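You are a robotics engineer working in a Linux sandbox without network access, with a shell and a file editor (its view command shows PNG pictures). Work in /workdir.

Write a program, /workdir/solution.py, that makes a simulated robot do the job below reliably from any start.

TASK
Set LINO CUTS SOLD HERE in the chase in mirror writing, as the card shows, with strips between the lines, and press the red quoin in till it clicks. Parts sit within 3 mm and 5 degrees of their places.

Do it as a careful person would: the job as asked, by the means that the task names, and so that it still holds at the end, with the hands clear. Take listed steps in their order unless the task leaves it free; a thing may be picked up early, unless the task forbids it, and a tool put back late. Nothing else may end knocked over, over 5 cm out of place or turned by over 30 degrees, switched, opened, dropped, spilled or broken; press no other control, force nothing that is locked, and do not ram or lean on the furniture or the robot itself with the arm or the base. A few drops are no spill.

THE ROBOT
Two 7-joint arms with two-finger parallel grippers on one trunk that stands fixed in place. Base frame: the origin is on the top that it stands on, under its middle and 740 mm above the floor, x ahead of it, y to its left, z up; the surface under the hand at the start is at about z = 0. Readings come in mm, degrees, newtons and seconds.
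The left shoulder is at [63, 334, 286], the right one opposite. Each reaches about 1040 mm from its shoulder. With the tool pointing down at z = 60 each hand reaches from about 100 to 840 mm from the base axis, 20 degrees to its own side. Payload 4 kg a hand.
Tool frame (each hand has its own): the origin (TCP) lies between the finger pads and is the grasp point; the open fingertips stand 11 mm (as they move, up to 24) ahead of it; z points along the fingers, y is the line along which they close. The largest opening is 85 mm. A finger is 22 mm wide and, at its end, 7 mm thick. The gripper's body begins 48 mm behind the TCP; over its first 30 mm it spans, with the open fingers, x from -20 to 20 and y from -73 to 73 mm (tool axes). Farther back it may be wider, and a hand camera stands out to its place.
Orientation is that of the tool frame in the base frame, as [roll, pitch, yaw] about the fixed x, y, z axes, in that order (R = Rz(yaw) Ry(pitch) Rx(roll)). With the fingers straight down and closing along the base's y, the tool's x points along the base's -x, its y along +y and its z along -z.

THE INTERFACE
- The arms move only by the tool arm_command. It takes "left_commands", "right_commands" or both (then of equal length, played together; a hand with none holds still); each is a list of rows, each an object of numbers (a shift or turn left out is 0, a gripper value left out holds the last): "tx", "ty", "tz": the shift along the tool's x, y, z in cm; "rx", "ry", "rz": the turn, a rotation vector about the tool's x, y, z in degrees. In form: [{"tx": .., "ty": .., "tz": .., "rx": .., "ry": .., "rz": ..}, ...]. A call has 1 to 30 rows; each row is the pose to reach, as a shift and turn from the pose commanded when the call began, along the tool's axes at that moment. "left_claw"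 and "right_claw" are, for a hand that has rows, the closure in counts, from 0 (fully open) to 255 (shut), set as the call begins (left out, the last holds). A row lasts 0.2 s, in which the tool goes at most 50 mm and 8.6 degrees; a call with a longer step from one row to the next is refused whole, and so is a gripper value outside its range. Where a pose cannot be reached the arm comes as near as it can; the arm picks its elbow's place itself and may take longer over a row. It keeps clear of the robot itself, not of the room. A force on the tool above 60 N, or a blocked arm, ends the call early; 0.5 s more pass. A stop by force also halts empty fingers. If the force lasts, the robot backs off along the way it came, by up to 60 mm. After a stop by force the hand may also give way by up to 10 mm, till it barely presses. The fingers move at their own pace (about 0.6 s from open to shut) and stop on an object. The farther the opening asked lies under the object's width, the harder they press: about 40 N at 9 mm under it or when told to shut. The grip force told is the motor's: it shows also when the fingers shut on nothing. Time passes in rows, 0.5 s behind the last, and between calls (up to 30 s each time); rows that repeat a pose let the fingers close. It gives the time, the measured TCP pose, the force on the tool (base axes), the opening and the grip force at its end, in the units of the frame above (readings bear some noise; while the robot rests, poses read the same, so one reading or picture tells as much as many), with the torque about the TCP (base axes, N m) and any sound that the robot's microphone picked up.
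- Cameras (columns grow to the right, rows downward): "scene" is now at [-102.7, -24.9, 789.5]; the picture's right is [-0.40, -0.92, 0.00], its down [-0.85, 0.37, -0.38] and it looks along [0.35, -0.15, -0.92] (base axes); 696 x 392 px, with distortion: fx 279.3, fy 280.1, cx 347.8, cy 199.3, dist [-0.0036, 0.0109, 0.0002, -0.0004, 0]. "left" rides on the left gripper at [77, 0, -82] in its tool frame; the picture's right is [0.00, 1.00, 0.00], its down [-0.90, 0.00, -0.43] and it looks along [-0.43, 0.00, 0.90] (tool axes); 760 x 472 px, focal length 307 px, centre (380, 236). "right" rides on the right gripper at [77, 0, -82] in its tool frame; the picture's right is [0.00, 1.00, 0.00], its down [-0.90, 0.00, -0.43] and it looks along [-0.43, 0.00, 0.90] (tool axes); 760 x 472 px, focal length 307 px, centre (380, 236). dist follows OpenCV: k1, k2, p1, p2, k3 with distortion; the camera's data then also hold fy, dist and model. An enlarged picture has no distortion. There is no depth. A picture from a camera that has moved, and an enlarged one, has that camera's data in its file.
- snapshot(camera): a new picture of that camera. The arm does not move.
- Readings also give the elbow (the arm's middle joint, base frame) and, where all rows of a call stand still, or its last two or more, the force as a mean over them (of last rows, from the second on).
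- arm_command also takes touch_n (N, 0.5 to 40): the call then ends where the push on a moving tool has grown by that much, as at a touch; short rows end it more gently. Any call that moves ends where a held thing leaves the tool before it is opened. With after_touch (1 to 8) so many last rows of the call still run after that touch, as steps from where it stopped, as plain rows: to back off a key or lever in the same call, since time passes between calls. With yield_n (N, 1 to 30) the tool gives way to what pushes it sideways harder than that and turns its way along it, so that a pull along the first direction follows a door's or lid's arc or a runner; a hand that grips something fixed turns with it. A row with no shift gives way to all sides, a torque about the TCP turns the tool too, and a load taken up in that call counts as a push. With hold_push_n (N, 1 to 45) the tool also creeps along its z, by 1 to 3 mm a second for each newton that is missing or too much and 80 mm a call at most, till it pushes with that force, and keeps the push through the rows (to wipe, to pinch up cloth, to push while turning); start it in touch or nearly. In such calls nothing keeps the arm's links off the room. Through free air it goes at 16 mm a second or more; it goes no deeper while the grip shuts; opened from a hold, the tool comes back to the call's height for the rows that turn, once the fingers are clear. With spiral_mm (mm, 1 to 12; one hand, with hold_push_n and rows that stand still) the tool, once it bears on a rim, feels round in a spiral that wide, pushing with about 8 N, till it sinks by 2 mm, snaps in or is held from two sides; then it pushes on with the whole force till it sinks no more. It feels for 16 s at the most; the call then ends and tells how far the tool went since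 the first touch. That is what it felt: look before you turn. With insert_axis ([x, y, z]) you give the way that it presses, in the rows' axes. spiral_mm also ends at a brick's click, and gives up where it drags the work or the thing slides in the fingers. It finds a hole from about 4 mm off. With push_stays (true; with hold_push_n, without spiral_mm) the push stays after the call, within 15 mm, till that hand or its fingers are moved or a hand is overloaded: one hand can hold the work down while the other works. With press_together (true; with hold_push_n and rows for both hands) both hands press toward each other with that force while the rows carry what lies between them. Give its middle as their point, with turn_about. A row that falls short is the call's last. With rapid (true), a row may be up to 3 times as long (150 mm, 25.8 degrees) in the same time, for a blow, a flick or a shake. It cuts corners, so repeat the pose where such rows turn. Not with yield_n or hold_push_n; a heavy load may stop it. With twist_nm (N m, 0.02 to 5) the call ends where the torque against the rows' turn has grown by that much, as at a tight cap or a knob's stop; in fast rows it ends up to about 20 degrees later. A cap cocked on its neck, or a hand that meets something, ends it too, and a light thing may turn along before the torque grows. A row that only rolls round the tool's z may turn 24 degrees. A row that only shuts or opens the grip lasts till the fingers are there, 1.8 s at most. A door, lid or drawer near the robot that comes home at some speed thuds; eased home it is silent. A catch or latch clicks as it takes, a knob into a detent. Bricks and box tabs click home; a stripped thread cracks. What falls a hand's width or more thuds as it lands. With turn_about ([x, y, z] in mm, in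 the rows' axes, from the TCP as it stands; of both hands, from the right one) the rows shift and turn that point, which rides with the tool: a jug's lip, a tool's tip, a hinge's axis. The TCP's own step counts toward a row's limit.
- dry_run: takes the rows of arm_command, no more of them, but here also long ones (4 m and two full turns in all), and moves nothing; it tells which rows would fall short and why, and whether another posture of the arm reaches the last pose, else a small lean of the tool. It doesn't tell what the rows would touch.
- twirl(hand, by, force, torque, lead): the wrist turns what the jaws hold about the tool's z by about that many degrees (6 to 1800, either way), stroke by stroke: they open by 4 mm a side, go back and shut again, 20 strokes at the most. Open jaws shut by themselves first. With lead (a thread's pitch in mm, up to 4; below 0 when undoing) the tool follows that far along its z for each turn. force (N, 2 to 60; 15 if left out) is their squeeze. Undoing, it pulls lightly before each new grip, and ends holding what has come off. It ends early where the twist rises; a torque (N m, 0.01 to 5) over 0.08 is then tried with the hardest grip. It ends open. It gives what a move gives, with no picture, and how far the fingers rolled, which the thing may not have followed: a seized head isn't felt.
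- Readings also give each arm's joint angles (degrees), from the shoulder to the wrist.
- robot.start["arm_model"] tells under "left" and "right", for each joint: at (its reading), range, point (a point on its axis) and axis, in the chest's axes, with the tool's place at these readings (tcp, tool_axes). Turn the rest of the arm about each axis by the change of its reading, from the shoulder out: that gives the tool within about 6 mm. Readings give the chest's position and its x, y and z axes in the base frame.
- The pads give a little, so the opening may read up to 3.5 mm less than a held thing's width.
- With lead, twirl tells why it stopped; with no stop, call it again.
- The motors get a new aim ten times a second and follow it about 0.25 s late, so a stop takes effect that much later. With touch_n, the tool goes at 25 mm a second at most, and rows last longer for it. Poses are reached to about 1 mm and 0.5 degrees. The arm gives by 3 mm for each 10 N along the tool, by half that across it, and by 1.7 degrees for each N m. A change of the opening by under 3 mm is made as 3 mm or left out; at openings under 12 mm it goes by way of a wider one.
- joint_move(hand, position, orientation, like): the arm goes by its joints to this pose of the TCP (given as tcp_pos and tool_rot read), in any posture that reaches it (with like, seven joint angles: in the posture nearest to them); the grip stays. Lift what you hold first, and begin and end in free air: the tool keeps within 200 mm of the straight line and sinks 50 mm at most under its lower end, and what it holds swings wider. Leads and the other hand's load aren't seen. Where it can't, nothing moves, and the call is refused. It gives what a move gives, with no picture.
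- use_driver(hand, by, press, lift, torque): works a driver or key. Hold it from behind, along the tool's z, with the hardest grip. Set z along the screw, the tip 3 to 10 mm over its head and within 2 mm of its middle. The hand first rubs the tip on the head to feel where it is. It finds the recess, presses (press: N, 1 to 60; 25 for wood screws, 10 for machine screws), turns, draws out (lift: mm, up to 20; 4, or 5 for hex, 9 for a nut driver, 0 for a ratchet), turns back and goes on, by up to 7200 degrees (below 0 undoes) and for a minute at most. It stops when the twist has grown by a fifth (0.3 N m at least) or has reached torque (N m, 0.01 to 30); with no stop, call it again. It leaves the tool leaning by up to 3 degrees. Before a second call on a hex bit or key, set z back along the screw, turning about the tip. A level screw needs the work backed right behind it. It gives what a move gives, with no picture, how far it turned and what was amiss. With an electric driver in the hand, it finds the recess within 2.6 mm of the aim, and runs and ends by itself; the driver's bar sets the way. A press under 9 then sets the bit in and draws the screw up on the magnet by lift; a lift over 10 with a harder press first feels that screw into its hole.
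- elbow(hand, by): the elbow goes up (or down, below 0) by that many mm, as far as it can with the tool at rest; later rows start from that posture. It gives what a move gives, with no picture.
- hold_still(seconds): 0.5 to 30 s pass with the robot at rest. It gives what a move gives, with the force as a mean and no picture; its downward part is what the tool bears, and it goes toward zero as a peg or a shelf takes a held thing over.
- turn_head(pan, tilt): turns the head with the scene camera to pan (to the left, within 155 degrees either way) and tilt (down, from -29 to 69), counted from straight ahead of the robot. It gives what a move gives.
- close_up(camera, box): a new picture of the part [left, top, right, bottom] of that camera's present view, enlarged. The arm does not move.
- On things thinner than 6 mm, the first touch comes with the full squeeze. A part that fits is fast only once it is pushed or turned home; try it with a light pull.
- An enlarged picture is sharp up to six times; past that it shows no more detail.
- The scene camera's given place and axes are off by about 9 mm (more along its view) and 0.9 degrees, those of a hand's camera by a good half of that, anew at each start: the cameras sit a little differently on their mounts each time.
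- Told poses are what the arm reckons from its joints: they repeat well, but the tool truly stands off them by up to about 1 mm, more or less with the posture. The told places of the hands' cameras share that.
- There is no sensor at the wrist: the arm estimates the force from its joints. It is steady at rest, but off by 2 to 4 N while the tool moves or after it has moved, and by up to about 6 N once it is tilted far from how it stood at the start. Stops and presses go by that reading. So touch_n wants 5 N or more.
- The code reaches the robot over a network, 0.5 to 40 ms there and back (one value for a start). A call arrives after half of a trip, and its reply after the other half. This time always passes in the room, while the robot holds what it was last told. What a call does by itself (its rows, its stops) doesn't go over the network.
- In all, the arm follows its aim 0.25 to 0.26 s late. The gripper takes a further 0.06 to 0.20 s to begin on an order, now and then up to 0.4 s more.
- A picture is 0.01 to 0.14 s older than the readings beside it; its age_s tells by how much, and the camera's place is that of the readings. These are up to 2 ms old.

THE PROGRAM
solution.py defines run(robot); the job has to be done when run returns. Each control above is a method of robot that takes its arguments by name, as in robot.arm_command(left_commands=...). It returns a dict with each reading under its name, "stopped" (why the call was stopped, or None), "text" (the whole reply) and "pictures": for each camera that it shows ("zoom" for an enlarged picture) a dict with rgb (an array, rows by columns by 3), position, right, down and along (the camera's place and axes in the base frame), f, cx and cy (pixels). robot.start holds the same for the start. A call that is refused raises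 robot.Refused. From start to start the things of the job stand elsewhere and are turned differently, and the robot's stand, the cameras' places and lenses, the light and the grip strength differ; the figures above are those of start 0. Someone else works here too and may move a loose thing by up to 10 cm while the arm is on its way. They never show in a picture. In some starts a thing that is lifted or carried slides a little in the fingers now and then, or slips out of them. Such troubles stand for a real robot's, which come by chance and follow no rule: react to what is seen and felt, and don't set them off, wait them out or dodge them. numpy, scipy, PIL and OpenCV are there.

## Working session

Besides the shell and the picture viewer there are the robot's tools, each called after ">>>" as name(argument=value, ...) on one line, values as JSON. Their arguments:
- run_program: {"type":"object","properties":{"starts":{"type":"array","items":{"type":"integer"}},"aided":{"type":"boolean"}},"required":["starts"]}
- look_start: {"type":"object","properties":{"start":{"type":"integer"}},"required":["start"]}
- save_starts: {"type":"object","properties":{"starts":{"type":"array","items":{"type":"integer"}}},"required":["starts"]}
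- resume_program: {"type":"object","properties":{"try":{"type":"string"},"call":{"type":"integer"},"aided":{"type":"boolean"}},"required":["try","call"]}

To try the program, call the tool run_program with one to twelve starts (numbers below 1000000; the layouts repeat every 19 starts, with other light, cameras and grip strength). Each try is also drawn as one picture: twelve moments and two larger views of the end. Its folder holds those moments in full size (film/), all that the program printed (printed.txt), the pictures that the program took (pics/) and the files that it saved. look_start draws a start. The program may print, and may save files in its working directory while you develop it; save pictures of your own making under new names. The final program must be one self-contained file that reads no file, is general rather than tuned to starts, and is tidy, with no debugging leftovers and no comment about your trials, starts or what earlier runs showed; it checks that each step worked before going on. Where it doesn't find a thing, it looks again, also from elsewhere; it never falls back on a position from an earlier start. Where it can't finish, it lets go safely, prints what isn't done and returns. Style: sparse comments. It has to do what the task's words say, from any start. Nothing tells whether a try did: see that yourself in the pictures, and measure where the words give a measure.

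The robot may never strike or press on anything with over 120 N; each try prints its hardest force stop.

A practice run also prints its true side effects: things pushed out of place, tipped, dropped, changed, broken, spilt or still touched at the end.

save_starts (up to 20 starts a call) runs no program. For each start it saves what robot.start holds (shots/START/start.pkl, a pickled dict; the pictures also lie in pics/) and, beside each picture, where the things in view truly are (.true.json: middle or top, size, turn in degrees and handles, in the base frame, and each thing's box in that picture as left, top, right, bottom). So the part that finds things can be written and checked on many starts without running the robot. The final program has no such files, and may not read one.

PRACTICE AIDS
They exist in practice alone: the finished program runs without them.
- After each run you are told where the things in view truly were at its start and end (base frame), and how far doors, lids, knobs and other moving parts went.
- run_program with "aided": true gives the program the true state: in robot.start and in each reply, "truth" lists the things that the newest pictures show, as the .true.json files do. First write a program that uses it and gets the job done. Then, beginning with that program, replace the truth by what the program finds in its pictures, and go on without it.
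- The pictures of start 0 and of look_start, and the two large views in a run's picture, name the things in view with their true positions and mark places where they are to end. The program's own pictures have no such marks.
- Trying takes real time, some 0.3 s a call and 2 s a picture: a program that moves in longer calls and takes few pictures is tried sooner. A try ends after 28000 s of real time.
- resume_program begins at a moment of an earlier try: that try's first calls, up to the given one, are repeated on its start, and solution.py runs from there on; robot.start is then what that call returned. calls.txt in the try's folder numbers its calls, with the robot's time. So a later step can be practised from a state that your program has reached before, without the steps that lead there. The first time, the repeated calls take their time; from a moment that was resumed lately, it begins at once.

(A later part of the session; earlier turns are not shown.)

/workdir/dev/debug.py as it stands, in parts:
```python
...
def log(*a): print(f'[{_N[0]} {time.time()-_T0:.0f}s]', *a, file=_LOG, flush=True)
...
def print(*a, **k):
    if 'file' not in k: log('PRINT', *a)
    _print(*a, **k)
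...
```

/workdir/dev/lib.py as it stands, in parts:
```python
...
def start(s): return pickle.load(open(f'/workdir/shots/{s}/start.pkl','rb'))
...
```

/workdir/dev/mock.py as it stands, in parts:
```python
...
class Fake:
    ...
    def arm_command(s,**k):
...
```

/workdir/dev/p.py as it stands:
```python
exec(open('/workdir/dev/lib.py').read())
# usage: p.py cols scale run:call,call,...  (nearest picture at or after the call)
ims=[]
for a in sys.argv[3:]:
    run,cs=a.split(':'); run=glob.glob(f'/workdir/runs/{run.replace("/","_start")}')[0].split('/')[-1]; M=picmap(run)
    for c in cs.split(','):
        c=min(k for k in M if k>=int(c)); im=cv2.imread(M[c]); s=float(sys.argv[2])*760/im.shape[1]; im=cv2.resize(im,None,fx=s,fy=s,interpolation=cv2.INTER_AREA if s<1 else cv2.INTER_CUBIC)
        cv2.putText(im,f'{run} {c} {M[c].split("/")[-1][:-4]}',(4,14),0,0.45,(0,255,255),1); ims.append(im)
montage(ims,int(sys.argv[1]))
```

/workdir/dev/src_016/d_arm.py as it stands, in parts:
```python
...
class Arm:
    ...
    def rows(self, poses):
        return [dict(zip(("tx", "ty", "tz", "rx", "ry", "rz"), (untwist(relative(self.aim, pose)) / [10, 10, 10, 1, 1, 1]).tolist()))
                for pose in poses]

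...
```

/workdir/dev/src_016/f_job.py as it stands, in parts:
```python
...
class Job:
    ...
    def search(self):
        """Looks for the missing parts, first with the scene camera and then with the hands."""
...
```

View /workdir/pics/a.png

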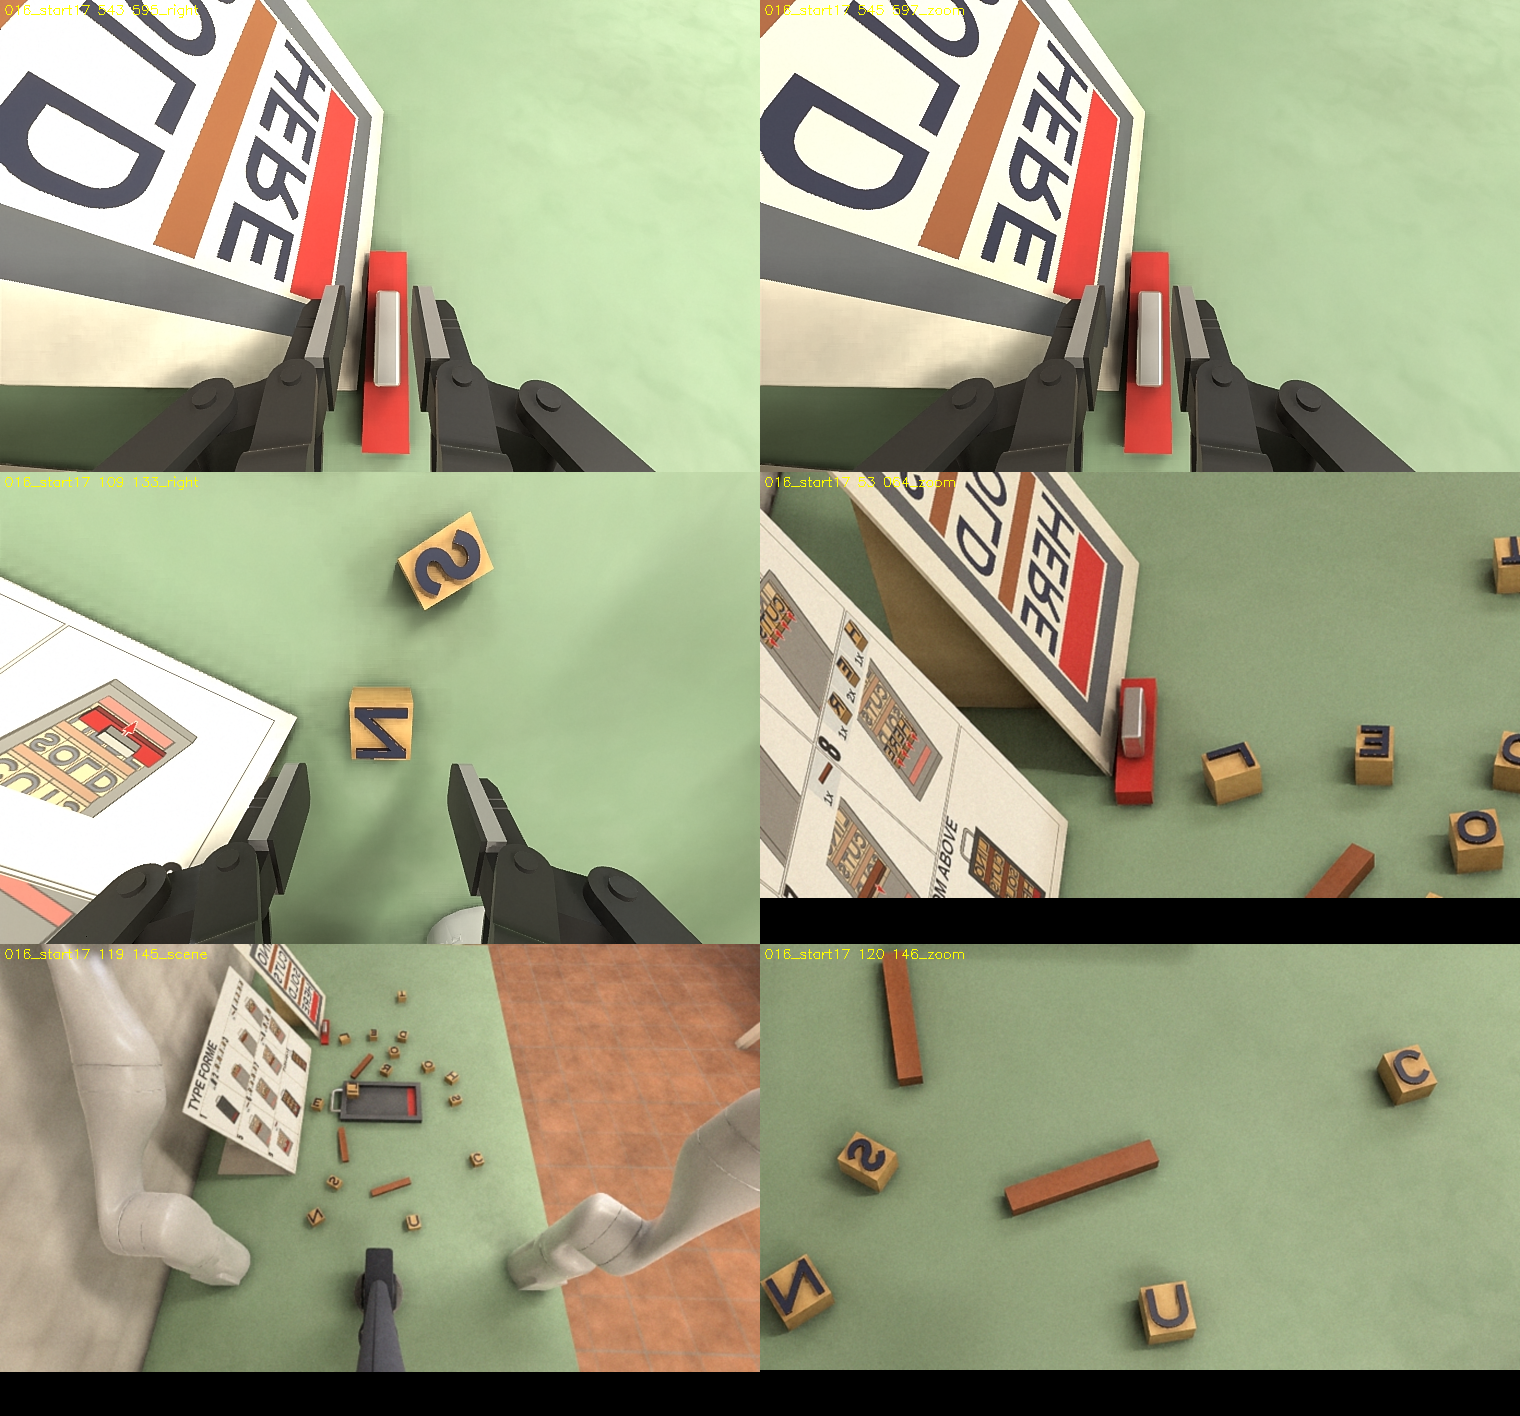

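```bash
cd /workdir; for s in 3 9 13; do echo "== $s"; n=$(grep -m1 "PRINT Trying" runs/016_start$s/log.txt | sed 's/^\[\([0-9]*\).*/\1/'); awk -F'[][ ]' -v n=$n '$2>=n-8 && $2<=n+22' runs/016_start$s/log.txt | grep -v "identify_stray [ws]" | cut -c1-200 | grep -vE "^\[[0-9]+ [0-9]+s\]     (elbow|[lr] 1[0-9]  )" ; done
```

```text
== 3
[563 797s]     l 18 {'left_claw': 148} [224.7, -100.6, 89.5] [-179.9, 0.0, -120.0] F [0.0, -0.6, 1.5] gap 36.4 q [ 63  36  -9 101   8  44  44] 
[564 798s] approach -> True [ 224.9  -99.3   -0.  -118.8]
[565 799s]     l 3  [224.7, -99.4, 74.7] [-179.9, 0.0, -119.1] F [-0.4, 2.4, 3.7] gap 36.4 q [ 63  38  -8 102   8  41  43] 
[566 800s]     l 8 {'touch_n': 8} [225.1, -99.2, 47.4] [-179.9, 0.0, -119.1] F [-0.4, 0.3, 2.5] gap 36.4 q [ 64  40  -8 103   9  37  43] 
[567 801s]     l 3 {'left_claw': 255} [225.1, -99.2, 47.3] [-179.9, 0.0, -118.6] F [-0.6, 0.1, 2.2] gap 11.9 q [ 64  40  -8 103   8  37  42] 
[567 801s] place quoin
[568 801s]   HELD first quoin [-1.43 -0.12  0.   -0.   -0.    0.88] [0.78]
[569 803s]     l 5  [224.9, -99.2, 90.1] [-179.9, 0.0, -118.6] F [0.6, 1.3, 0.0] gap 11.9 q [ 63  36  -9 101   8  43  43] 
[570 804s]     l 7  [225.7, -247.2, 89.1] [-180.0, -0.1, -89.9] F [-1.0, 0.4, 0.9] gap 11.9 q [74 51  0 69  0 61 16] 
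[571 805s]   fit see_chase [-0.03 -0.07  0.19  0.26  0.36 -0.02] 0.59
[571 805s] PRINT Trying again: the chase is not where it was.
[571 805s] take_stock 
[571 805s] empty_hand 
[572 806s] put_down 
[574 811s]     l 4  [326.5, -99.1, 58.9] [-179.9, 0.1, -0.5] F [2.3, -0.1, 0.9] gap 11.9 q [ 71  44  21  93 -20  47 -41] 
[575 812s]     l 7 {'touch_n': 6} [325.9, -99.8, 47.5] [-179.9, 0.1, -0.5] F [1.3, 1.0, 1.2] gap 11.9 q [ 71  45  21  94 -21  45 -40] 
[576 813s]     l 3 {'left_claw': 184} [325.8, -99.7, 47.5] [-179.9, 0.1, -0.5] F [1.8, 0.8, 1.3] gap 23.0 q [ 71  45  21  94 -21  45 -40] 
[577 814s]     l 4  [326.7, -100.0, 79.7] [-179.9, 0.1, -0.5] F [1.4, -0.3, 0.2] gap 23.0 q [ 72  42  22  92 -19  49 -42] 
[577 814s] put_down -> [ 325. -100.    0.    0.] slant 0
[580 819s] look_around scene
[582 822s] look_around -> 1 quoin(325,-100,0) unclear [[342.0, -92.0]]
[583 824s]     r 18 {'right_claw': 1} [311.9, -247.8, 145.8] [180.0, -0.1, 15.0] F [-0.7, -2.6, -1.6] gap 85.3 q [ 10  10  -8 132   2  38  -5] 
[584 825s]   SET H [ 0.3  -0.9  -0.29] 0.69 
[584 825s]   SET E [-0.2  -1.35  0.14] 0.98 
[584 825s]   SET R [-0.16 -1.1  -0.31] 0.88 
[584 825s]   SET E [-0.44 -1.46  0.36] 0.85 
[584 825s] look_around right
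[586 826s] look_around -> 1 quoin(326,-100,-0) unclear [[218.0, -240.0]]
[586 826s] take_stock -> done 19
[586 826s] approach left quoin [325.7 -99.5   0.   -0.4] tool [ 326. -100.   48.  180.   -0.    0.] open 36
[588 831s]     l 17 {'left_claw': 148} [502.8, 379.5, 230.5] [-179.8, 0.1, -7.4] F [-0.6, 0.3, 1.0] gap 36.4 q [ 14  24  30  94 -12  66  26] 
[589 833s]     l 17 {'left_claw': 148} [325.9, -99.8, 89.8] [-180.0, 0.1, -0.3] F [-0.5, 0.7, 1.4] gap 36.0 q [ 71  41  21  92 -18  50 -43] 
[590 834s] approach -> True [325.4 -99.8  -0.    0.3]
[591 834s]     l 3  [325.3, -99.6, 76.1] [-180.0, 0.1, 0.2] F [-0.3, 1.7, 0.9] gap 36.4 q [ 71  42  21  93 -19  48 -43] 
[592 835s]     l 8 {'touch_n': 8} [326.0, -99.3, 47.2] [-179.9, 0.1, 0.2] F [0.3, 0.0, 1.4] gap 36.0 q [ 70  45  20  94 -20  45 -42] 
[593 837s]     l 3 {'left_claw': 255} [325.9, -99.3, 48.2] [-179.9, 0.2, 0.2] F [0.7, 0.6, 1.3] gap 11.9 q [ 70  45  20  94 -20  45 -42] 
[593 837s] place quoin
== 9
[461 632s] approach right E [ 864.1  -12.5    0.  -157.8] tool [ 853.  -17.   30. -158.   11.  -28.] open 54
[462 635s]     r 16 {'right_claw': 94} [519.7, -353.7, 220.4] [-179.1, -15.4, 18.5] F [1.5, 2.1, 1.3] gap 53.9 q [-12  17  -5 106  -9  44  32] 
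[463 637s]     r 16 {'right_claw': 94} [852.1, -16.3, 71.5] [-179.9, -29.9, 22.3] F [0.4, 1.4, 2.0] gap 53.9 q [22 70  3 36 -4 44  3] 
[464 638s] approach -> True [ 861.   -13.5    0.  -158.7]
[465 639s]     r 3  [849.9, -17.6, 57.4] [-179.9, -29.9, 21.4] F [0.3, 3.9, 2.0] gap 53.9 q [22 70  3 38 -4 42  2] 
[466 640s]     r 8 {'touch_n': 8} [849.7, -17.5, 29.8] [-179.9, -29.9, 21.4] F [0.6, 3.7, 4.2] gap 53.9 q [22 73  3 39 -4 39  2] 
[467 641s]     r 3 {'right_claw': 201} [849.7, -17.5, 30.0] [-179.9, -30.0, 21.4] F [0.5, 3.9, 4.7] gap 30.1 q [22 73  3 39 -4 39  2] 
[467 641s] put_down 
[468 642s]     r 5  [849.7, -18.1, 72.2] [-179.9, -29.9, 21.4] F [1.2, 4.6, -1.1] gap 18.0 q [22 69  3 38 -4 43  2] {'stopped': 'stopped in row 5 (right hand): the held thing left the tool; the comman
[468 642s] PRINT Trying again: the E slipped out of the fingers.
[468 642s] take_stock 
[468 642s] empty_hand 
[469 643s]     r 2  [849.4, -18.3, 82.0] [-179.9, -29.9, 21.4] F [0.7, 4.6, 0.8] gap 18.0 q [22 69  3 37 -4 44  2] 
[472 648s] look_around scene
[474 650s] identify_stray -> E [780.1 -33.2  11.5   8. ] slant 90
[474 650s] look_around -> 2 quoin(731,143,162) E(780,-33,8,z12,s90) unclear [[774.0, 124.0], [730.0, 130.0]]
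[475 652s]     r 13 {'right_claw': 1} [317.8, -340.2, 254.3] [179.8, -7.7, 14.9] F [-1.3, 2.2, 2.2] gap 84.9 q [-26  -9 -18 125  -7  56  27] 
[476 653s]     r 13 {'right_claw': 1} [459.5, 4.0, 140.2] [179.9, -14.9, 15.1] F [0.8, 3.8, 4.7] gap 84.9 q [ 28  33 -24 100  33  41 -56] 
[478 655s]   SET H [-0.07 -0.53  0.38] 0.96 
[478 655s]   SET E [-0.27 -0.75  0.19] 0.97 
[478 655s]   SET R [-0.47 -0.97  0.38] 0.95 
[478 655s] look_around right
[479 656s] look_around -> 2 quoin(731,143,162) E(780,-33,8,z12,s90) unclear []
[479 656s] take_stock -> done 18
[479 656s] fetch E
[482 663s] approach right E [780.1 -33.2  11.5   8. ] tool [ 780.  -33.   32. -172.    4.  -30.] open 54
[483 667s]     r 15 {'right_claw': 94} [482.1, -364.1, 220.8] [178.8, -15.3, 11.9] F [1.2, 3.2, 2.2] gap 53.6 q [  0  12   9 113  -9  41  27] 
[484 669s]     r 15 {'right_claw': 94} [780.4, -33.5, 74.3] [179.9, -29.9, 7.9] F [-0.6, 3.4, 1.5] gap 53.6 q [ 33  59  17  62  -9  31 -14] 
[485 670s] approach -> True [779.1 -32.2  11.5   8. ]
[486 671s]     r 3  [779.1, -32.3, 60.1] [179.9, -29.9, 7.9] F [1.2, 2.1, 2.9] gap 53.6 q [ 33  60  17  63  -9  30 -14] 
[487 672s]     r 8 {'touch_n': 8} [778.9, -32.2, 31.7] [179.9, -29.9, 7.9] F [1.4, 4.2, 1.6] gap 53.6 q [ 33  63  16  63  -9  27 -14] 
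[488 673s]     r 3 {'right_claw': 201} [778.9, -32.5, 32.5] [179.9, -29.9, 7.9] F [0.3, 3.9, 0.9] gap 30.1 q [ 33  63  16  63  -9  27 -14] 
[488 673s] put_down 
[489 674s]     r 5  [778.6, -32.9, 73.7] [179.9, -29.9, 7.9] F [0.5, 4.1, 1.2] gap 30.1 q [ 33  59  17  62  -8  31 -14] 
== 13
[319 398s]     r 8 {'touch_n': 8} [685.8, -565.0, 36.5] [-180.0, 0.0, -131.4] F [0.8, 0.2, -0.4] gap 53.8 q [ -13   65   22   49  -22   69 -100] 
[320 399s]     r 3 {'right_claw': 201} [685.7, -564.9, 36.4] [-180.0, 0.0, -131.4] F [0.7, 0.1, -0.3] gap 30.1 q [ -13   65   22   50  -22   69 -100] 
[320 399s] place O
[321 400s]   HELD first O [ 0.5  -0.7   0.    0.   -0.    0.04] [0.62]
[322 401s]     r 5  [685.5, -563.8, 77.2] [-180.0, 0.0, -131.4] F [-0.8, -0.9, -0.4] gap 30.1 q [ -13   62   23   48  -21   73 -101] 
[323 405s]     r 20  [551.4, -391.2, 78.4] [179.9, -0.2, 10.8] F [0.4, 0.1, -0.6] gap 30.1 q [-15  41 -13  94  12  46   8] 
[327 411s]   HELD later O [ 0.  0. -0.  0. -0.  0.] [0.46, 0.46, 0.5, 0.14, 0.12, 0.08, 0.06, 0.07]
[327 411s] PRINT Trying again: the O does not sit well in the fingers.
[327 411s] take_stock 
[327 411s] empty_hand 
[328 413s] put_down 
[329 415s]     r 8  [399.2, -75.1, 77.6] [179.8, 0.0, -179.8] F [0.2, -1.4, -0.3] gap 30.1 q [ 23  35 -19 108  18  39 127] 
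[330 416s]     r 4  [399.5, -74.5, 47.8] [179.8, 0.0, -179.8] F [-0.7, 0.5, -0.6] gap 30.1 q [ 24  39 -18 110  19  34 126] 
[331 418s]     r 7 {'touch_n': 6} [400.1, -74.7, 36.0] [179.8, 0.0, -179.8] F [0.1, 0.5, 0.1] gap 30.1 q [ 25  40 -17 110  20  33 125] 
[332 418s]     r 3 {'right_claw': 130} [400.1, -74.6, 35.9] [-179.7, 0.0, -179.8] F [0.0, 0.2, 0.3] gap 41.9 q [ 25  40 -17 110  20  33 125] 
[333 419s]     r 5  [399.8, -74.6, 77.9] [-179.7, 0.1, -179.8] F [1.6, 0.6, -0.4] gap 41.6 q [ 23  36 -20 108  18  40 126] 
[333 419s] put_down -> [400. -75.   0.   0.] slant 0
[337 425s] look_around scene
[341 428s] look_around -> 9 D(515,-517,49) E(655,-478,4) E(120,-231,75) R(313,-179,5) L(216,-172,-29) H(221,20,149) strip(291,-45,139) quoin(755,-334,139) O(400,-75,0) unclear [[759.0, -914.0], [864.0
[342 430s]     r 16 {'right_claw': 1} [258.7, -543.6, 299.3] [179.7, 0.1, -51.1] F [-0.9, -0.7, -0.7] gap 85.1 q [-17  -2  30 110   1  72  -5] 
[343 431s]     r 16 {'right_claw': 1} [355.7, -366.8, 216.0] [179.9, 0.0, 66.0] F [-0.4, -1.3, -1.5] gap 85.1 q [  2   5  10 120  -1  55  75] 
[344 433s]     r 15 {'right_claw': 1} [438.1, -216.6, 146.5] [179.7, 0.1, 165.2] F [0.4, 0.7, -0.4] gap 85.1 q [  8  24 -12 110   6  46 142] 
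[345 434s]   SET S [-0.48  0.15  3.89] 0.84 
[345 434s] look_around right
[346 434s] look_around -> 9 D(513,-518,49) E(655,-478,4) E(120,-231,75) R(313,-179,5) L(216,-172,-29) H(221,20,149) strip(291,-45,139) quoin(755,-334,139) O(401,-74,0) unclear []
[346 434s] take_stock -> done 11
[346 434s] approach right O [400.6 -73.5   0.    0.2] tool [401. -74.  37.   0.   0.  -0.] open 54
[347 435s]     r 7 {'right_claw': 94} [400.7, -73.4, 78.9] [180.0, 0.0, -179.9] F [1.4, -0.1, 0.3] gap 54.4 q [ 28  35 -13 108  12  39 132] 
[348 436s] approach -> True [399.7 -74.7   0.   -0.6]
[349 437s]     r 3  [400.3, -74.8, 65.4] [-180.0, 0.0, 179.6] F [-0.4, -0.5, 0.7] gap 54.4 q [ 28  36 -13 109  13  37 131] 
```

```bash
cd /workdir; cat > dev/stats.py <<'E'
import glob,re,sys,collections,numpy as np
np.set_printoptions(suppress=True,precision=2,linewidth=200)
S=collections.defaultdict(list); H=collections.defaultdict(list); L=collections.defaultdict(list); C=[]
for f in sum([glob.glob(f'/workdir/runs/{a}*/log.txt') for a in sys.argv[1:]],[]):
    for l in open(f):
        m=re.search(r'SET (\w+) \[(.*?)\] ([\d.]+) ?(NO)?',l)
        if m:
            S[m[1]].append([*map(float,m[2].split()),float(m[3])])
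            if m[4]: print(f.split('/')[-2],l.strip())
        m=re.search(r'HELD (\w+) (\w+) \[(.*?)\] \[(.*?)\]',l)
        if m:
            v=[*map(float,m[3].split()),max(map(float,m[4].split(',')))]; (H if m[1]=='first' else L)[m[2]].append(v)
            if m[1]=='later' and abs(v[2])>0.7: print(f.split('/')[-2],l.strip())
        if 'fit see_chase' in l: C.append(float(l.split()[-1]))
for k in sorted(S):
    a=np.array(S[k]); h=np.array(H[k]); l=np.array(L[k])
    print(f'{k:6}{len(a):3} mean',a[:,:3].mean(0),'max',abs(a[:,:3]).max(0),'share',np.percentile(a[:,3],[0,50]),'| held',h[:,[0,1,5]].mean(0),abs(h[:,[0,1,5]]).max(0),np.percentile(h[:,6],[0,10,50]),'later',np.percentile(l[:,6],[0,10,50]))
print('chase low',np.sort(C))
E
python3 dev/stats.py 016; grep -h "heard" runs/016*/log.txt | cut -c1-250 | sed 's/q \[.*\] {/{/' ; grep -c joint_move runs/016*/log.txt; grep -h "stopped'" runs/016*/log.txt | sed 's/.*\(l\|r\) [0-9]* {\([^}]*\)}.*stopped.: \(.\{70\}\).*/\2 \3/' | sed 's/row [0-9]*//; s/(.* hand)//' | cut -c1-80 | sort | uniq -c
```

```text
016_start3 [598 843s]   HELD later quoin [-0.1  -0.3  -0.93 -0.08 -0.31 -0.08] [0.53, 0.75, 0.75, 0.75, 0.0, 0.0, 0.0, 0.0]
016_start3 [607 870s]   SET quoin [0. 0. 0.] 0 NO
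016_start3 [613 880s]   SET S [ 0.1  -0.98  6.4 ] 0.77 NO
016_start3 [615 882s]   SET S [ 0.22 -0.46  5.77] 0.81 NO
016_start2 [275 380s]   HELD later strip [-0.12  0.16 -1.48  0.11  0.55 -0.13] [0.88, 0.88, 0.97, 0.9, 0.89, 0.7, 0.39, 0.39]
016_start2 [585 813s]   HELD later quoin [-0.03  0.17 -0.91  0.06 -0.42  0.03] [0.78, 0.94, 0.84, 0.86, 0.25, 0.0, 0.0, 0.0]
016_start2 [594 836s]   SET quoin [0. 0. 0.] 0 NO
016_start13 [573 754s]   SET quoin [ 0. -0.  0.] 0 NO
016_start7 [459 641s]   HELD later strip [ 0.21  0.29 -1.23  0.17  0.35  0.07] [0.89, 0.89, 0.99, 0.91, 0.91, 0.91, 0.41, 0.42]
016_start7 [587 861s]   SET quoin [-0.  0.  0.] 0 NO
016_start0 [185 257s]   HELD later strip [ 0.07 -0.25  1.3  -0.05  0.01 -0.11] [0.99, 0.9, 0.89, 0.89, 0.67, 0.43, 0.32, 0.3]
016_start0 [395 575s]   HELD later strip [-0.23  0.12 -0.85  0.07 -0.29  0.04] [0.9, 1.0, 0.94, 0.9, 0.81, 0.47, 0.32, 0.34]
016_start0 [485 726s]   HELD later quoin [-0.11  0.26  0.89  0.13  0.16  0.04] [0.76, 0.76, 0.61, 0.35, 0.33, 0.45, 0.45, 0.0]
016_start0 [495 760s]   SET quoin [-0.  0.  0.] 0 NO
016_start1 [111 148s]   SET N [-0.5  -0.41  0.18] 0.47 NO
016_start1 [150 198s]   SET strip [-0.   -3.98  1.63] 0.63 NO
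016_start1 [152 201s]   SET strip [-1.44 -4.71  0.18] 0.51 NO
016_start1 [155 205s]   SET strip [ 0.06 -0.61  0.03] 0.5 NO
016_start1 [536 779s]   SET quoin [ 0. -0. -0.] 0 NO
016_start9 [133 169s]   HELD later O [ 0.07  0.07 -3.61  0.04 -0.47 -0.01] [0.34, 0.39, 0.38, 0.69, 0.77, 0.54, 0.55, 0.19]
016_start9 [352 471s]   HELD later L [-0.21  0.38 -1.07  0.17  0.36 -0.08] [0.98, 0.98, 0.98, 0.26, 0.26, 0.46, 0.45, 0.44]
016_start9 [578 839s]   SET quoin [0. 0. 0.] 0 NO
C      15 mean [-0.35 -0.26  0.77] max [0.74 0.9  2.36] share [0.74 0.86] | held [ 0.11 -0.15  0.23] [0.96 0.67 1.86] [0.79 0.81 0.85] later [0.71 0.77 0.89]
D      15 mean [-0.46 -0.22 -0.42] max [1.09 0.87 1.48] share [0.77 0.9 ] | held [-0.1   0.21  0.02] [0.42 0.54 1.29] [0.76 0.8  0.84] later [0.61 0.7  0.8 ]
E      33 mean [-0.5  -0.65  0.06] max [1.37 1.7  0.85] share [0.78 0.94] | held [0.24 0.13 0.09] [0.94 1.77 1.87] [0.81 0.83 0.9 ] later [0.73 0.77 0.85]
H      17 mean [-0.11 -0.55 -0.08] max [1.23 1.22 0.61] share [0.64 0.81] | held [-0.16  0.2  -0.09] [1.04 1.1  1.49] [0.73 0.76 0.88] later [0.71 0.73 0.81]
I      16 mean [-0.09 -0.22  0.3 ] max [0.49 1.65 1.41] share [0.66 0.93] | held [ 0.19  0.04 -0.24] [0.74 1.03 1.37] [0.91 0.92 1.  ] later [0.95 0.95 0.99]
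L      31 mean [-0.41 -0.01 -0.05] max [1.28 1.21 1.98] share [0.51 0.94] | held [ 0.05 -0.31  0.14] [0.87 1.29 1.58] [0.67 0.79 0.94] later [0.73 0.8  0.9 ]
N      16 mean [-0.3   0.11  0.08] max [0.9  1.63 0.68] share [0.47 0.86] | held [ 0.15 -0.07  0.08] [0.61 1.8  1.56] [0.74 0.77 0.84] later [0.7  0.79 0.88]
O      30 mean [-0.34 -0.16 -0.29] max [1.15 1.04 3.01] share [0.74 0.85] | held [ 0.13 -0.11 -0.03] [0.62 1.15 1.67] [0.59 0.66 0.74] later [0.5  0.66 0.79]
R      17 mean [-0.44 -0.69  0.08] max [1.37 1.46 0.98] share [0.66 0.88] | held [0.11 0.01 0.36] [0.66 1.22 1.55] [0.68 0.81 0.9 ] later [0.71 0.74 0.87]
S      33 mean [-0.52 -0.27  2.28] max [1.33 1.02 6.4 ] share [0.77 0.89] | held [ 0.07  0.04 -0.02] [1.03 0.59 1.7 ] [0.81 0.84 0.89] later [0.76 0.85 0.9 ]
T      15 mean [-0.49 -0.19  0.13] max [1.11 1.02 0.57] share [0.85 0.97] | held [-0.23  0.06 -0.27] [0.87 0.67 0.77] [0.9  0.9  0.94] later [0.82 0.85 0.92]
U      15 mean [-0.13 -0.28  0.05] max [0.91 0.73 0.55] share [0.59 0.94] | held [-0.11 -0.07  0.21] [0.59 1.11 1.07] [0.63 0.65 0.79] later [0.66 0.72 0.82]
quoin  21 mean [0. 0. 0.] max [0. 0. 0.] share [0. 0.] | held [-0.45 -0.1   0.07] [1.48 0.96 0.88] [0.73 0.76 0.78] later [0.73 0.74 0.94]
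strip  27 mean [-0.71 -0.15  0.06] max [2.03 4.71 1.63] share [0.5 1. ] | held [-0.04  0.12  0.08] [1.26 1.69 1.52] [0.84 0.88 0.98] later [0.88 0.96 1.  ]
chase low [0.59 0.67 0.67 0.71 0.73 0.74 0.75]
[493 757s]     r 12 {'hold_push_n': 27, 'insert_axis': [0.006981260297961554, 0.006981090169572769, 0.9999512620046525]} [146.9, -68.7, 59.4] [-179.7, 0.3, 85.6] F [-2.2, -3.5, 27.1] gap 0.0 {'heard': 'snap'}
[494 759s]     r 3  [146.9, -69.1, 70.1] [-179.5, 0.6, 85.6] F [1.0, -0.9, -0.6] gap 0.0 {'heard': 'pop'}
[534 776s]     r 12 {'hold_push_n': 27, 'insert_axis': [-0.006981260297961552, -1.222980050563649e-16, 0.9999756307053947]} [423.7, 98.4, 59.9] [-180.0, -0.3, -88.8] F [-7.4, -6.4, 27.4] gap 0.0 {'heard': 'snap'
[571 752s]     r 12 {'hold_push_n': 18, 'insert_axis': [0.005235963831419579, 0.001745304441368924, 0.9999847691815926]} [378.3, -278.9, 60.5] [-179.9, 0.3, 138.6] F [-4.1, -0.5, 18.3] gap 0.0 {'heard': 'snap'}
[592 833s]     r 12 {'hold_push_n': 18, 'insert_axis': [0.0118147579128343, -0.0015629770883621899, 0.9999289817772472]} [505.9, -97.0, 60.6] [179.8, 0.5, -1.2] F [-2.2, -3.9, 17.6] gap 0.0 {'heard': 'snap'}
[605 867s]     l 12 {'hold_push_n': 18, 'insert_axis': [0.010179402963778464, 0.004469822495118007, 0.9999381983113573]} [228.1, -248.2, 60.0] [-179.7, 0.4, -89.7] F [-1.3, 7.0, 16.9] gap 0.0 {'heard': 'snap'}
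[585 859s]     r 12 {'hold_push_n': 18, 'insert_axis': [0.0010761485092691705, 1.7861293175314955e-05, 0.9999994207925125]} [155.8, 77.8, 59.9] [179.8, -0.1, 101.5] F [0.9, -3.8, 18.9] gap 0.0 {'heard': 'snap'}
[576 836s]     r 12 {'hold_push_n': 36, 'insert_axis': [0.001745328365898309, -0.008726522207103696, 0.9999604000354534]} [513.7, -70.1, 60.0] [179.5, 0.1, 10.0] F [-11.4, -4.1, 37.2] gap 0.0 {'heard': 'snap'}
runs/016_start0/log.txt:0
runs/016_start1/log.txt:3
runs/016_start13/log.txt:0
runs/016_start17/log.txt:0
runs/016_start2/log.txt:0
runs/016_start3/log.txt:0
runs/016_start7/log.txt:0
runs/016_start9/log.txt:0
      1 'touch_n': 12 "stopped in  : the force on the tool changed by as m
      2 'touch_n': 6 "stopped in  : the force on the tool changed by as m
      2 'touch_n': 6 "stopped in  : the force on the tool changed by as mu
      1 'touch_n': 6 "stopped in  : the force on the tool changed by as muc
      1 [468 642s]     r 5  [849.7, -18.1, 72.2] [-179.9, -29.9, 21.4] F [1.2, 4.6, -1.1
```

```bash
cd /workdir; awk -F'[][ ]' '$2>=484' runs/016_start0/log.txt | cut -c1-330 | sed "s/'insert_axis': \[[^]]*\]//" | grep -v "SET [A-Z]"; for s in 1 9 7; do echo; grep -B4 -A2 "heard" runs/016_start$s/log.txt | sed "s/'insert_axis': \[[^]]*\]//" | cut -c1-250; done; grep -l pop runs/*/log.txt runs/*/printed.txt; ls runs/016_start0 runs/016_start0/film; python3 dev/p.py 2 1 016/0:495,497,499,500
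```

```text
[485 726s]   HELD later quoin [-0.11  0.26  0.89  0.13  0.16  0.04] [0.76, 0.76, 0.61, 0.35, 0.33, 0.45, 0.45, 0.0]
[486 727s]     r 3  [144.0, -69.2, 78.5] [-179.6, 0.4, 85.6] F [-0.6, -0.1, -0.2] gap 12.1 q [ 51  24 -26 135  23  26 -11] 
[487 737s]     r 17 {'touch_n': 12} [146.4, -69.3, 56.4] [-179.4, 0.2, 85.7] F [-1.9, 1.7, -0.7] gap 12.1 q [ 54  28 -21 136  27  20 -14] 
[488 739s]     r 3 {'right_claw': 195} [146.3, -69.2, 56.3] [-179.5, 0.7, 85.6] F [-0.4, -0.2, 0.0] gap 20.1 q [ 55  28 -21 136  27  21 -14] 
[489 740s]     r 2  [146.3, -69.2, 66.5] [-179.5, 0.6, 85.6] F [-0.3, -0.2, -0.4] gap 20.1 q [ 53  26 -24 135  25  23 -12] 
[490 741s]     r 6 {'right_claw': 255} [146.7, -69.1, 76.5] [-179.5, 0.6, 85.6] F [-0.6, -0.8, 1.0] gap 0.0 q [ 51  25 -26 135  24  26 -10] 
[491 744s]     r 12 {'touch_n': 6} [147.1, -68.9, 60.6] [-179.5, 0.6, 85.6] F [-1.1, -0.2, 2.0] gap 0.0 q [ 54  27 -22 136  26  22 -13] 
[492 750s]     r 12 {'hold_push_n': 18, } [147.0, -68.4, 60.4] [-179.6, 0.4, 85.6] F [-1.7, -2.4, 18.0] gap 0.0 q [ 54  27 -22 136  27  22 -13] 
[493 757s]     r 12 {'hold_push_n': 27, } [146.9, -68.7, 59.4] [-179.7, 0.3, 85.6] F [-2.2, -3.5, 27.1] gap 0.0 q [ 54  27 -22 136  27  21 -14] {'heard': 'snap'}
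[494 759s]     r 3  [146.9, -69.1, 70.1] [-179.5, 0.6, 85.6] F [1.0, -0.9, -0.6] gap 0.0 q [ 52  26 -24 135  25  24 -12] {'heard': 'pop'}
[495 760s]   SET quoin [-0.  0.  0.] 0 NO
[496 761s]     r 12 {'right_claw': 1} [181.2, -90.9, 116.7] [-180.0, -14.9, 145.6] F [-0.8, -1.5, -2.0] gap 84.8 q [ -3  33 -67 133  27  34  63] 
[497 763s]     elbow [ 27  18 -22 134 -15  32 110] [181.1, -91.0, 116.6] 
[498 763s]   SET quoin [ 0.  0. -0.] 0 
[499 764s]     r 5 {'right_claw': 1} [263.2, -98.5, 140.2] [180.0, -14.9, 145.5] F [0.5, 0.3, 0.1] gap 84.8 q [ 19  20 -20 123 -11  44 116] 
[500 765s]   SET quoin [ 0. -0.  0.] 0 
[501 768s]     r 16  [227.6, -316.8, 225.1] [-170.6, 3.0, 36.0] F [-1.2, 0.2, 0.3] gap 84.8 q [  0  -7   5 131  -5  65  43] 
[502 769s]     r 15  [192.7, -526.7, 307.4] [177.5, 3.7, -69.9] F [-1.4, 0.4, 0.1] gap 84.8 q [-30  -7  22 113   4  78 -19] 
[503 772s]     r 15  [162.6, -716.2, 380.5] [-180.0, 0.2, -164.9] F [-0.3, 0.7, -0.1] gap 84.8 q [-45  13  40  81  -8  89 -81] 
[503 772s] PRINT Done: the lines are set and the quoin has clicked in.

[530 760s]     r 2  [422.6, 98.7, 67.0] [179.9, -0.8, -88.8] F [0.0, 1.1, -1.4] gap 19.2 q [  60   49   18   79  -16   55 -127] 
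[531 761s]     r 6 {'right_claw': 255} [422.9, 98.4, 76.7] [179.9, -0.8, -88.8] F [-0.3, 1.0, -1.2] gap 0.0 q [  60   48   18   79  -16   56 -127] 
[532 763s]     r 12 {'touch_n': 6} [423.3, 98.9, 61.4] [179.9, -0.7, -88.8] F [-1.6, 1.9, 1.2] gap 0.0 q [  60   49   18   79  -16   54 -127] 
[533 770s]     r 12 {'hold_push_n': 18, } [423.7, 99.1, 60.9] [180.0, -0.4, -88.8] F [-4.8, -2.2, 17.8] gap 0.0 q [  59   49   18   80  -16   54 -127] 
[534 776s]     r 12 {'hold_push_n': 27, } [423.7, 98.4, 59.9] [-180.0, -0.3, -88.8] F [-7.4, -6.4, 27.4] gap 0.0 q [  59   49   18   80  -16   54 -126] {'heard': 'snap'}
[535 778s]     r 3  [423.6, 98.6, 64.4] [179.9, -0.8, -88.8] F [-2.0, 3.6, -0.4] gap 0.0 q [  60   49   18   79  -16   55 -127] 
[536 779s]   SET quoin [ 0. -0. -0.] 0 NO

[572 811s]     r 6 {'right_claw': 255} [512.6, -70.3, 76.9] [179.2, 0.5, 9.7] F [0.8, 2.6, 0.0] gap 0.0 q [ 32  43   4  88  -3  50 -18] 
[573 814s]     r 12 {'touch_n': 6} [513.5, -70.0, 61.2] [179.4, 0.2, 10.1] F [0.0, 3.0, 5.7] gap 0.0 q [ 32  44   4  89  -3  47 -17] {'stopped': "stopped in row 12 (right hand): the force on the tool changed by as much as was asked; the commanded pos
[574 821s]     r 12 {'hold_push_n': 18, } [513.9, -69.7, 60.9] [179.5, 0.0, 10.0] F [-3.9, -0.5, 18.5] gap 0.0 q [ 32  44   4  89  -3  47 -17] 
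[575 829s]     r 12 {'hold_push_n': 27, } [513.8, -69.6, 60.5] [179.5, 0.1, 10.0] F [-6.4, -1.8, 27.3] gap 0.0 q [ 32  45   4  89  -3  47 -17] 
[576 836s]     r 12 {'hold_push_n': 36, } [513.7, -70.1, 60.0] [179.5, 0.1, 10.0] F [-11.4, -4.1, 37.2] gap 0.0 q [ 32  45   4  89  -3  47 -17] {'heard': 'snap'}
[577 838s]     r 3  [513.5, -70.0, 62.0] [179.5, 0.2, 10.1] F [0.3, 1.3, 3.6] gap 0.0 q [ 32  44   4  89  -3  47 -17] 
[578 839s]   SET quoin [0. 0. 0.] 0 NO

[581 848s]     r 3 {'right_claw': 196} [155.9, 76.1, 60.0] [-179.7, -0.1, 101.5] F [2.1, -2.0, 1.3] gap 19.9 q [ 80  35   6 111  -7  34  31] 
[582 849s]     r 2  [155.7, 78.8, 65.8] [179.8, 0.0, 101.5] F [2.8, -1.9, -0.9] gap 19.9 q [ 81  34   6 110  -6  35  30] 
[583 850s]     r 6 {'right_claw': 255} [155.5, 77.5, 76.1] [179.8, 0.0, 101.5] F [3.2, -1.0, 0.1] gap 0.0 q [ 81  33   7 110  -6  37  30] 
[584 853s]     r 12 {'touch_n': 6} [155.7, 77.6, 61.1] [179.9, 0.0, 101.5] F [1.8, -0.7, 3.5] gap 0.0 q [ 81  35   6 111  -6  34  30] 
[585 859s]     r 12 {'hold_push_n': 18, } [155.8, 77.8, 59.9] [179.8, -0.1, 101.5] F [0.9, -3.8, 18.9] gap 0.0 q [ 81  35   6 111  -6  34  30] {'heard': 'snap'}
[586 861s]     r 3  [155.6, 77.7, 71.8] [179.8, 0.0, 101.5] F [2.5, -1.0, -0.7] gap 0.0 q [ 81  34   6 110  -5  36  30] 
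[587 861s]   fit see_chase [-0.05 -0.01 -0.03  0.17  0.1   0.02] 0.75
runs/016_start0/log.txt
runs/016_start0:
calls.txt
film
film.png
log.txt
pics
poses.pkl
printed.txt
solution.py

runs/016_start0/film:
00_0s.png
01_34s.png
02_76s.png
03_118s.png
04_160s.png
05_227s.png
06_297s.png
07_416s.png
08_531s.png
09_652s.png
10_766s.png
11_856s.png
```

View /workdir/pics/a.png

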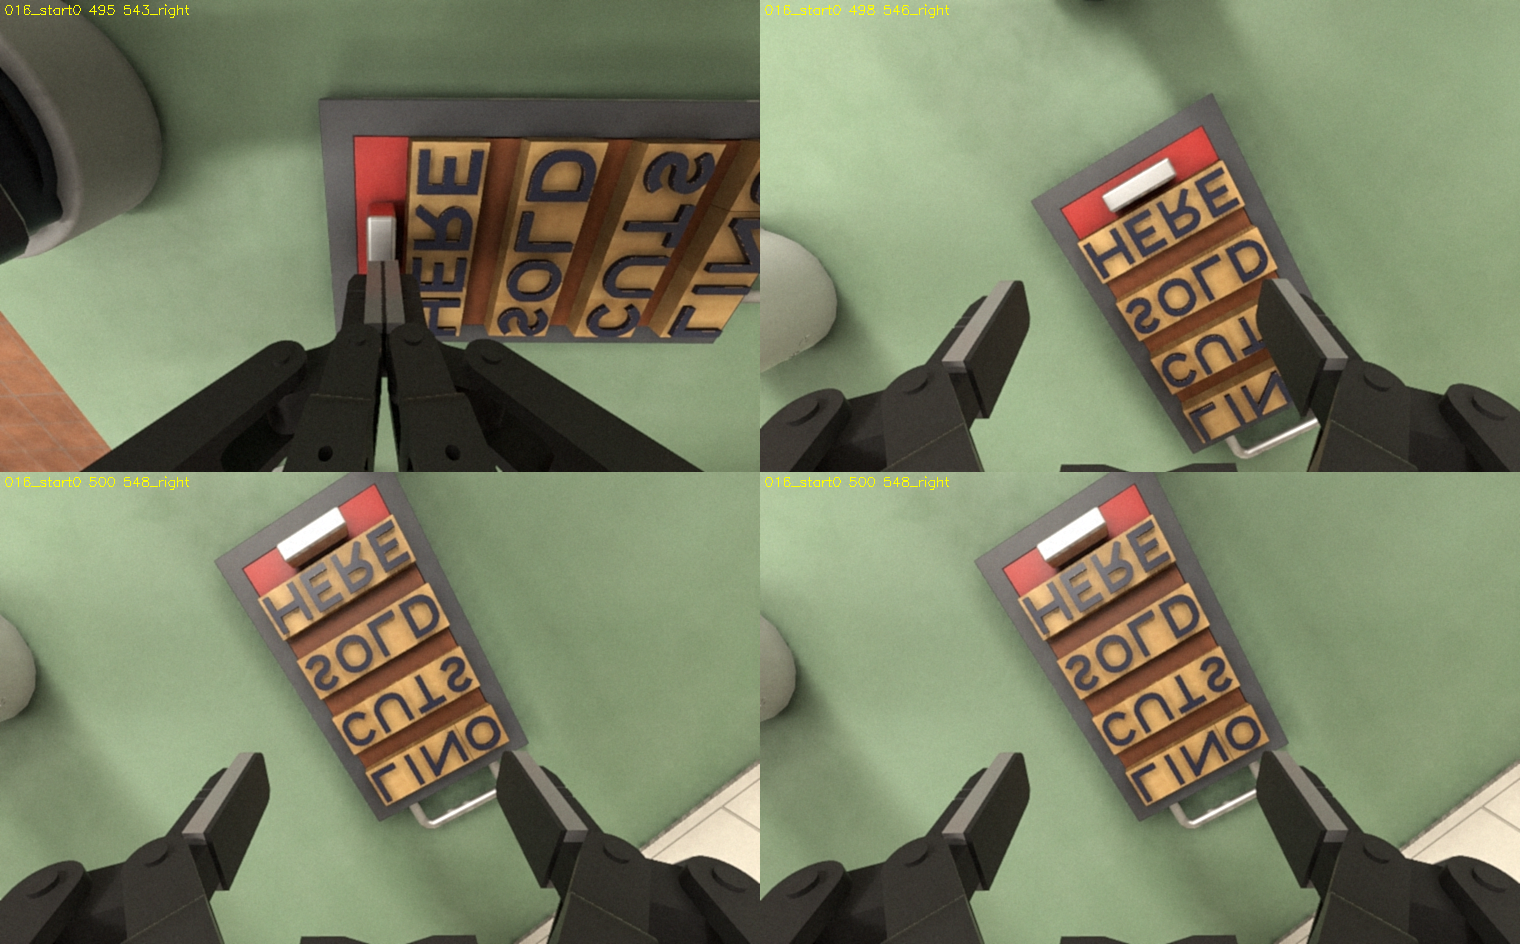

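```bash
cd /workdir; sed -n 488,497p runs/016_start0/calls.txt | cut -c1-200; cat > solution.py <<'E'
import numpy as np
def run(robot):
    def go(rows, **k):
        r = robot.arm_command(right_commands=rows, **k)
        print(k, rows[-1], r['right_tcp_pos'], r['right_tool_rot'], r['right_contact_force'], r.get('heard'), r['stopped'])
        if r.get('heard'): print('   ', [l for l in r['text'].splitlines() if 'hear' in l or 'sound' in l])
        return r
    print(robot.start['right_tcp_pos'], robot.start.get('heard'))
    go([dict(tz=-0.5), dict(tz=-1.45), dict(tz=-1.93)])
    for f in (10, 18, 27):
        if f == 10: go([dict(tz=0.1*i) for i in range(1, 11)], touch_n=6)
        go([{}]*12, hold_push_n=f)
    go([dict(tz=-0.1*i) for i in range(1, 21)])
    r = robot.hold_still(seconds=3); print(r.get('heard'))
    go([dict(tz=0.1*i) for i in range(1, 16)], touch_n=6)
    for f in (18, 27, 36):
        go([{}]*12, hold_push_n=f)
    go([dict(tz=-0.5), dict(tz=-1.45), dict(tz=-1.93)])
E
```

```text
488 825.2 s arm_command
489 826.1 s arm_command
490 827.8 s arm_command
491 830.7 s arm_command
492 833.6 s arm_command
493 836.5 s arm_command
494 837.6 s arm_command
495 837.6 s snapshot
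496 840.6 s arm_command
497 843.2 s elbow
```

>>> resume_program(try="016_start0", call=493)

```text
start 0: the program ran to its end; ended at 870 s after 12 calls; force stops 0; side effects: none; picture: runs/017_start0/film.png
truly, at the start (base frame, mm): type chase middle [247.0, -77.0, 9.0], turned -95.0 degrees; letter l block middle [176.0, -346.0, 12.0], turned -63.0 degrees; letter i block middle [137.0, -196.0, 12.0], turned 11.0 degrees; letter n block middle [124.0, 182.0, 12.0], turned -32.0 degrees; letter o block middle [290.0, -315.0, 12.0], turned -100.0 degrees; spacing strip middle [322.0, 67.0, 6.0], turned 34.0 degrees; letter c block middle [187.0, 132.0, 12.0], turned -141.0 degrees; letter u block middle [247.0, 195.0, 12.0], turned 163.0 degrees; letter t block middle [353.0, -313.0, 12.0], turned -9.0 degrees; letter s block middle [300.0, 253.0, 12.0], turned -160.0 degrees; spacing strip middle [381.0, 151.0, 6.0], turned -170.0 degrees; letter s block middle [178.0, 75.0, 12.0], turned -136.0 degrees; letter o block middle [488.0, -319.0, 12.0], turned 8.0 degrees; letter l block middle [243.0, -437.0, 12.0], turned 101.0 degrees; letter d block middle [314.0, -370.0, 12.0], turned -176.0 degrees; spacing strip middle [391.0, -228.0, 6.0], turned -62.0 degrees
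truly, at the end (base frame, mm): type chase middle [247.0, -77.0, 9.0], turned -95.0 degrees; letter l block middle [308.0, -121.0, 18.0], turned -95.0 degrees; letter i block middle [309.0, -101.0, 18.0], turned -95.0 degrees; letter n block middle [311.0, -77.0, 18.0], turned 85.0 degrees; letter o block middle [314.0, -46.0, 18.0], turned 85.0 degrees; spacing strip middle [242.0, -77.0, 12.0], turned -95.0 degrees; letter c block middle [262.0, -116.0, 18.0], turned -95.0 degrees; letter u block middle [264.0, -90.0, 18.0], turned -95.0 degrees; letter t block middle [266.0, -63.0, 18.0], turned -95.0 degrees; letter s block middle [216.0, -113.0, 18.0], turned 85.0 degrees; spacing strip middle [196.0, -73.0, 12.0], turned 85.0 degrees; letter s block middle [268.0, -40.0, 18.0], turned 85.0 degrees; letter o block middle [218.0, -88.0, 18.0], turned -95.0 degrees; letter l block middle [220.0, -62.0, 18.0], turned -95.0 degrees; letter d block middle [222.0, -38.0, 18.0], turned -95.0 degrees; spacing strip middle [288.0, -81.0, 12.0], turned -95.0 degrees
[146.9, -68.6, 59.4] snap
{} {'tz': -1.93} [146.9, -68.8, 70.2] [-179.5, 0.6, 85.6] [1.1, -0.8, -0.6] pop None
    ['heard: pop']
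{'touch_n': 6} {'tz': 1.0} [146.5, -69.2, 59.9] [-179.5, 0.7, 85.6] [-0.4, -0.9, -0.9] snap None
    ['heard: snap']
{'hold_push_n': 10} {} [147.1, -68.7, 59.3] [-179.6, 0.4, 85.6] [-0.8, -2.7, 10.8] None None
{'hold_push_n': 18} {} [147.2, -68.7, 59.3] [-179.6, 0.3, 85.7] [-0.8, -3.5, 16.7] None None
{'hold_push_n': 27} {} [147.2, -68.7, 59.3] [-179.7, 0.3, 85.7] [-1.5, -4.9, 26.1] None None
{} {'tz': -2.0} [147.0, -69.1, 69.9] [-179.5, 0.6, 85.6] [-0.8, -0.1, -0.7] None None
None
{'touch_n': 6} {'tz': 1.5} [147.3, -69.3, 59.5] [-179.5, 0.6, 85.6] [-0.8, -0.7, 0.8] None stopped in row 14 (right hand): the force on the tool changed by as much as was asked; the commanded pose now lies on the row's line, as far along as the tool got
{'hold_push_n': 18} {} [147.3, -69.4, 59.3] [-179.6, 0.4, 85.7] [-1.4, -3.5, 18.2] None None
{'hold_push_n': 27} {} [147.3, -69.4, 59.3] [-179.7, 0.3, 85.7] [-1.4, -4.8, 27.3] None None
{'hold_push_n': 36} {} [147.4, -69.3, 59.2] [-179.8, 0.3, 85.7] [-2.0, -5.9, 36.5] None None
{} {'tz': -1.93} [147.3, -68.4, 66.5] [-179.5, 0.6, 85.6] [-1.1, -0.3, -1.2] None None
```

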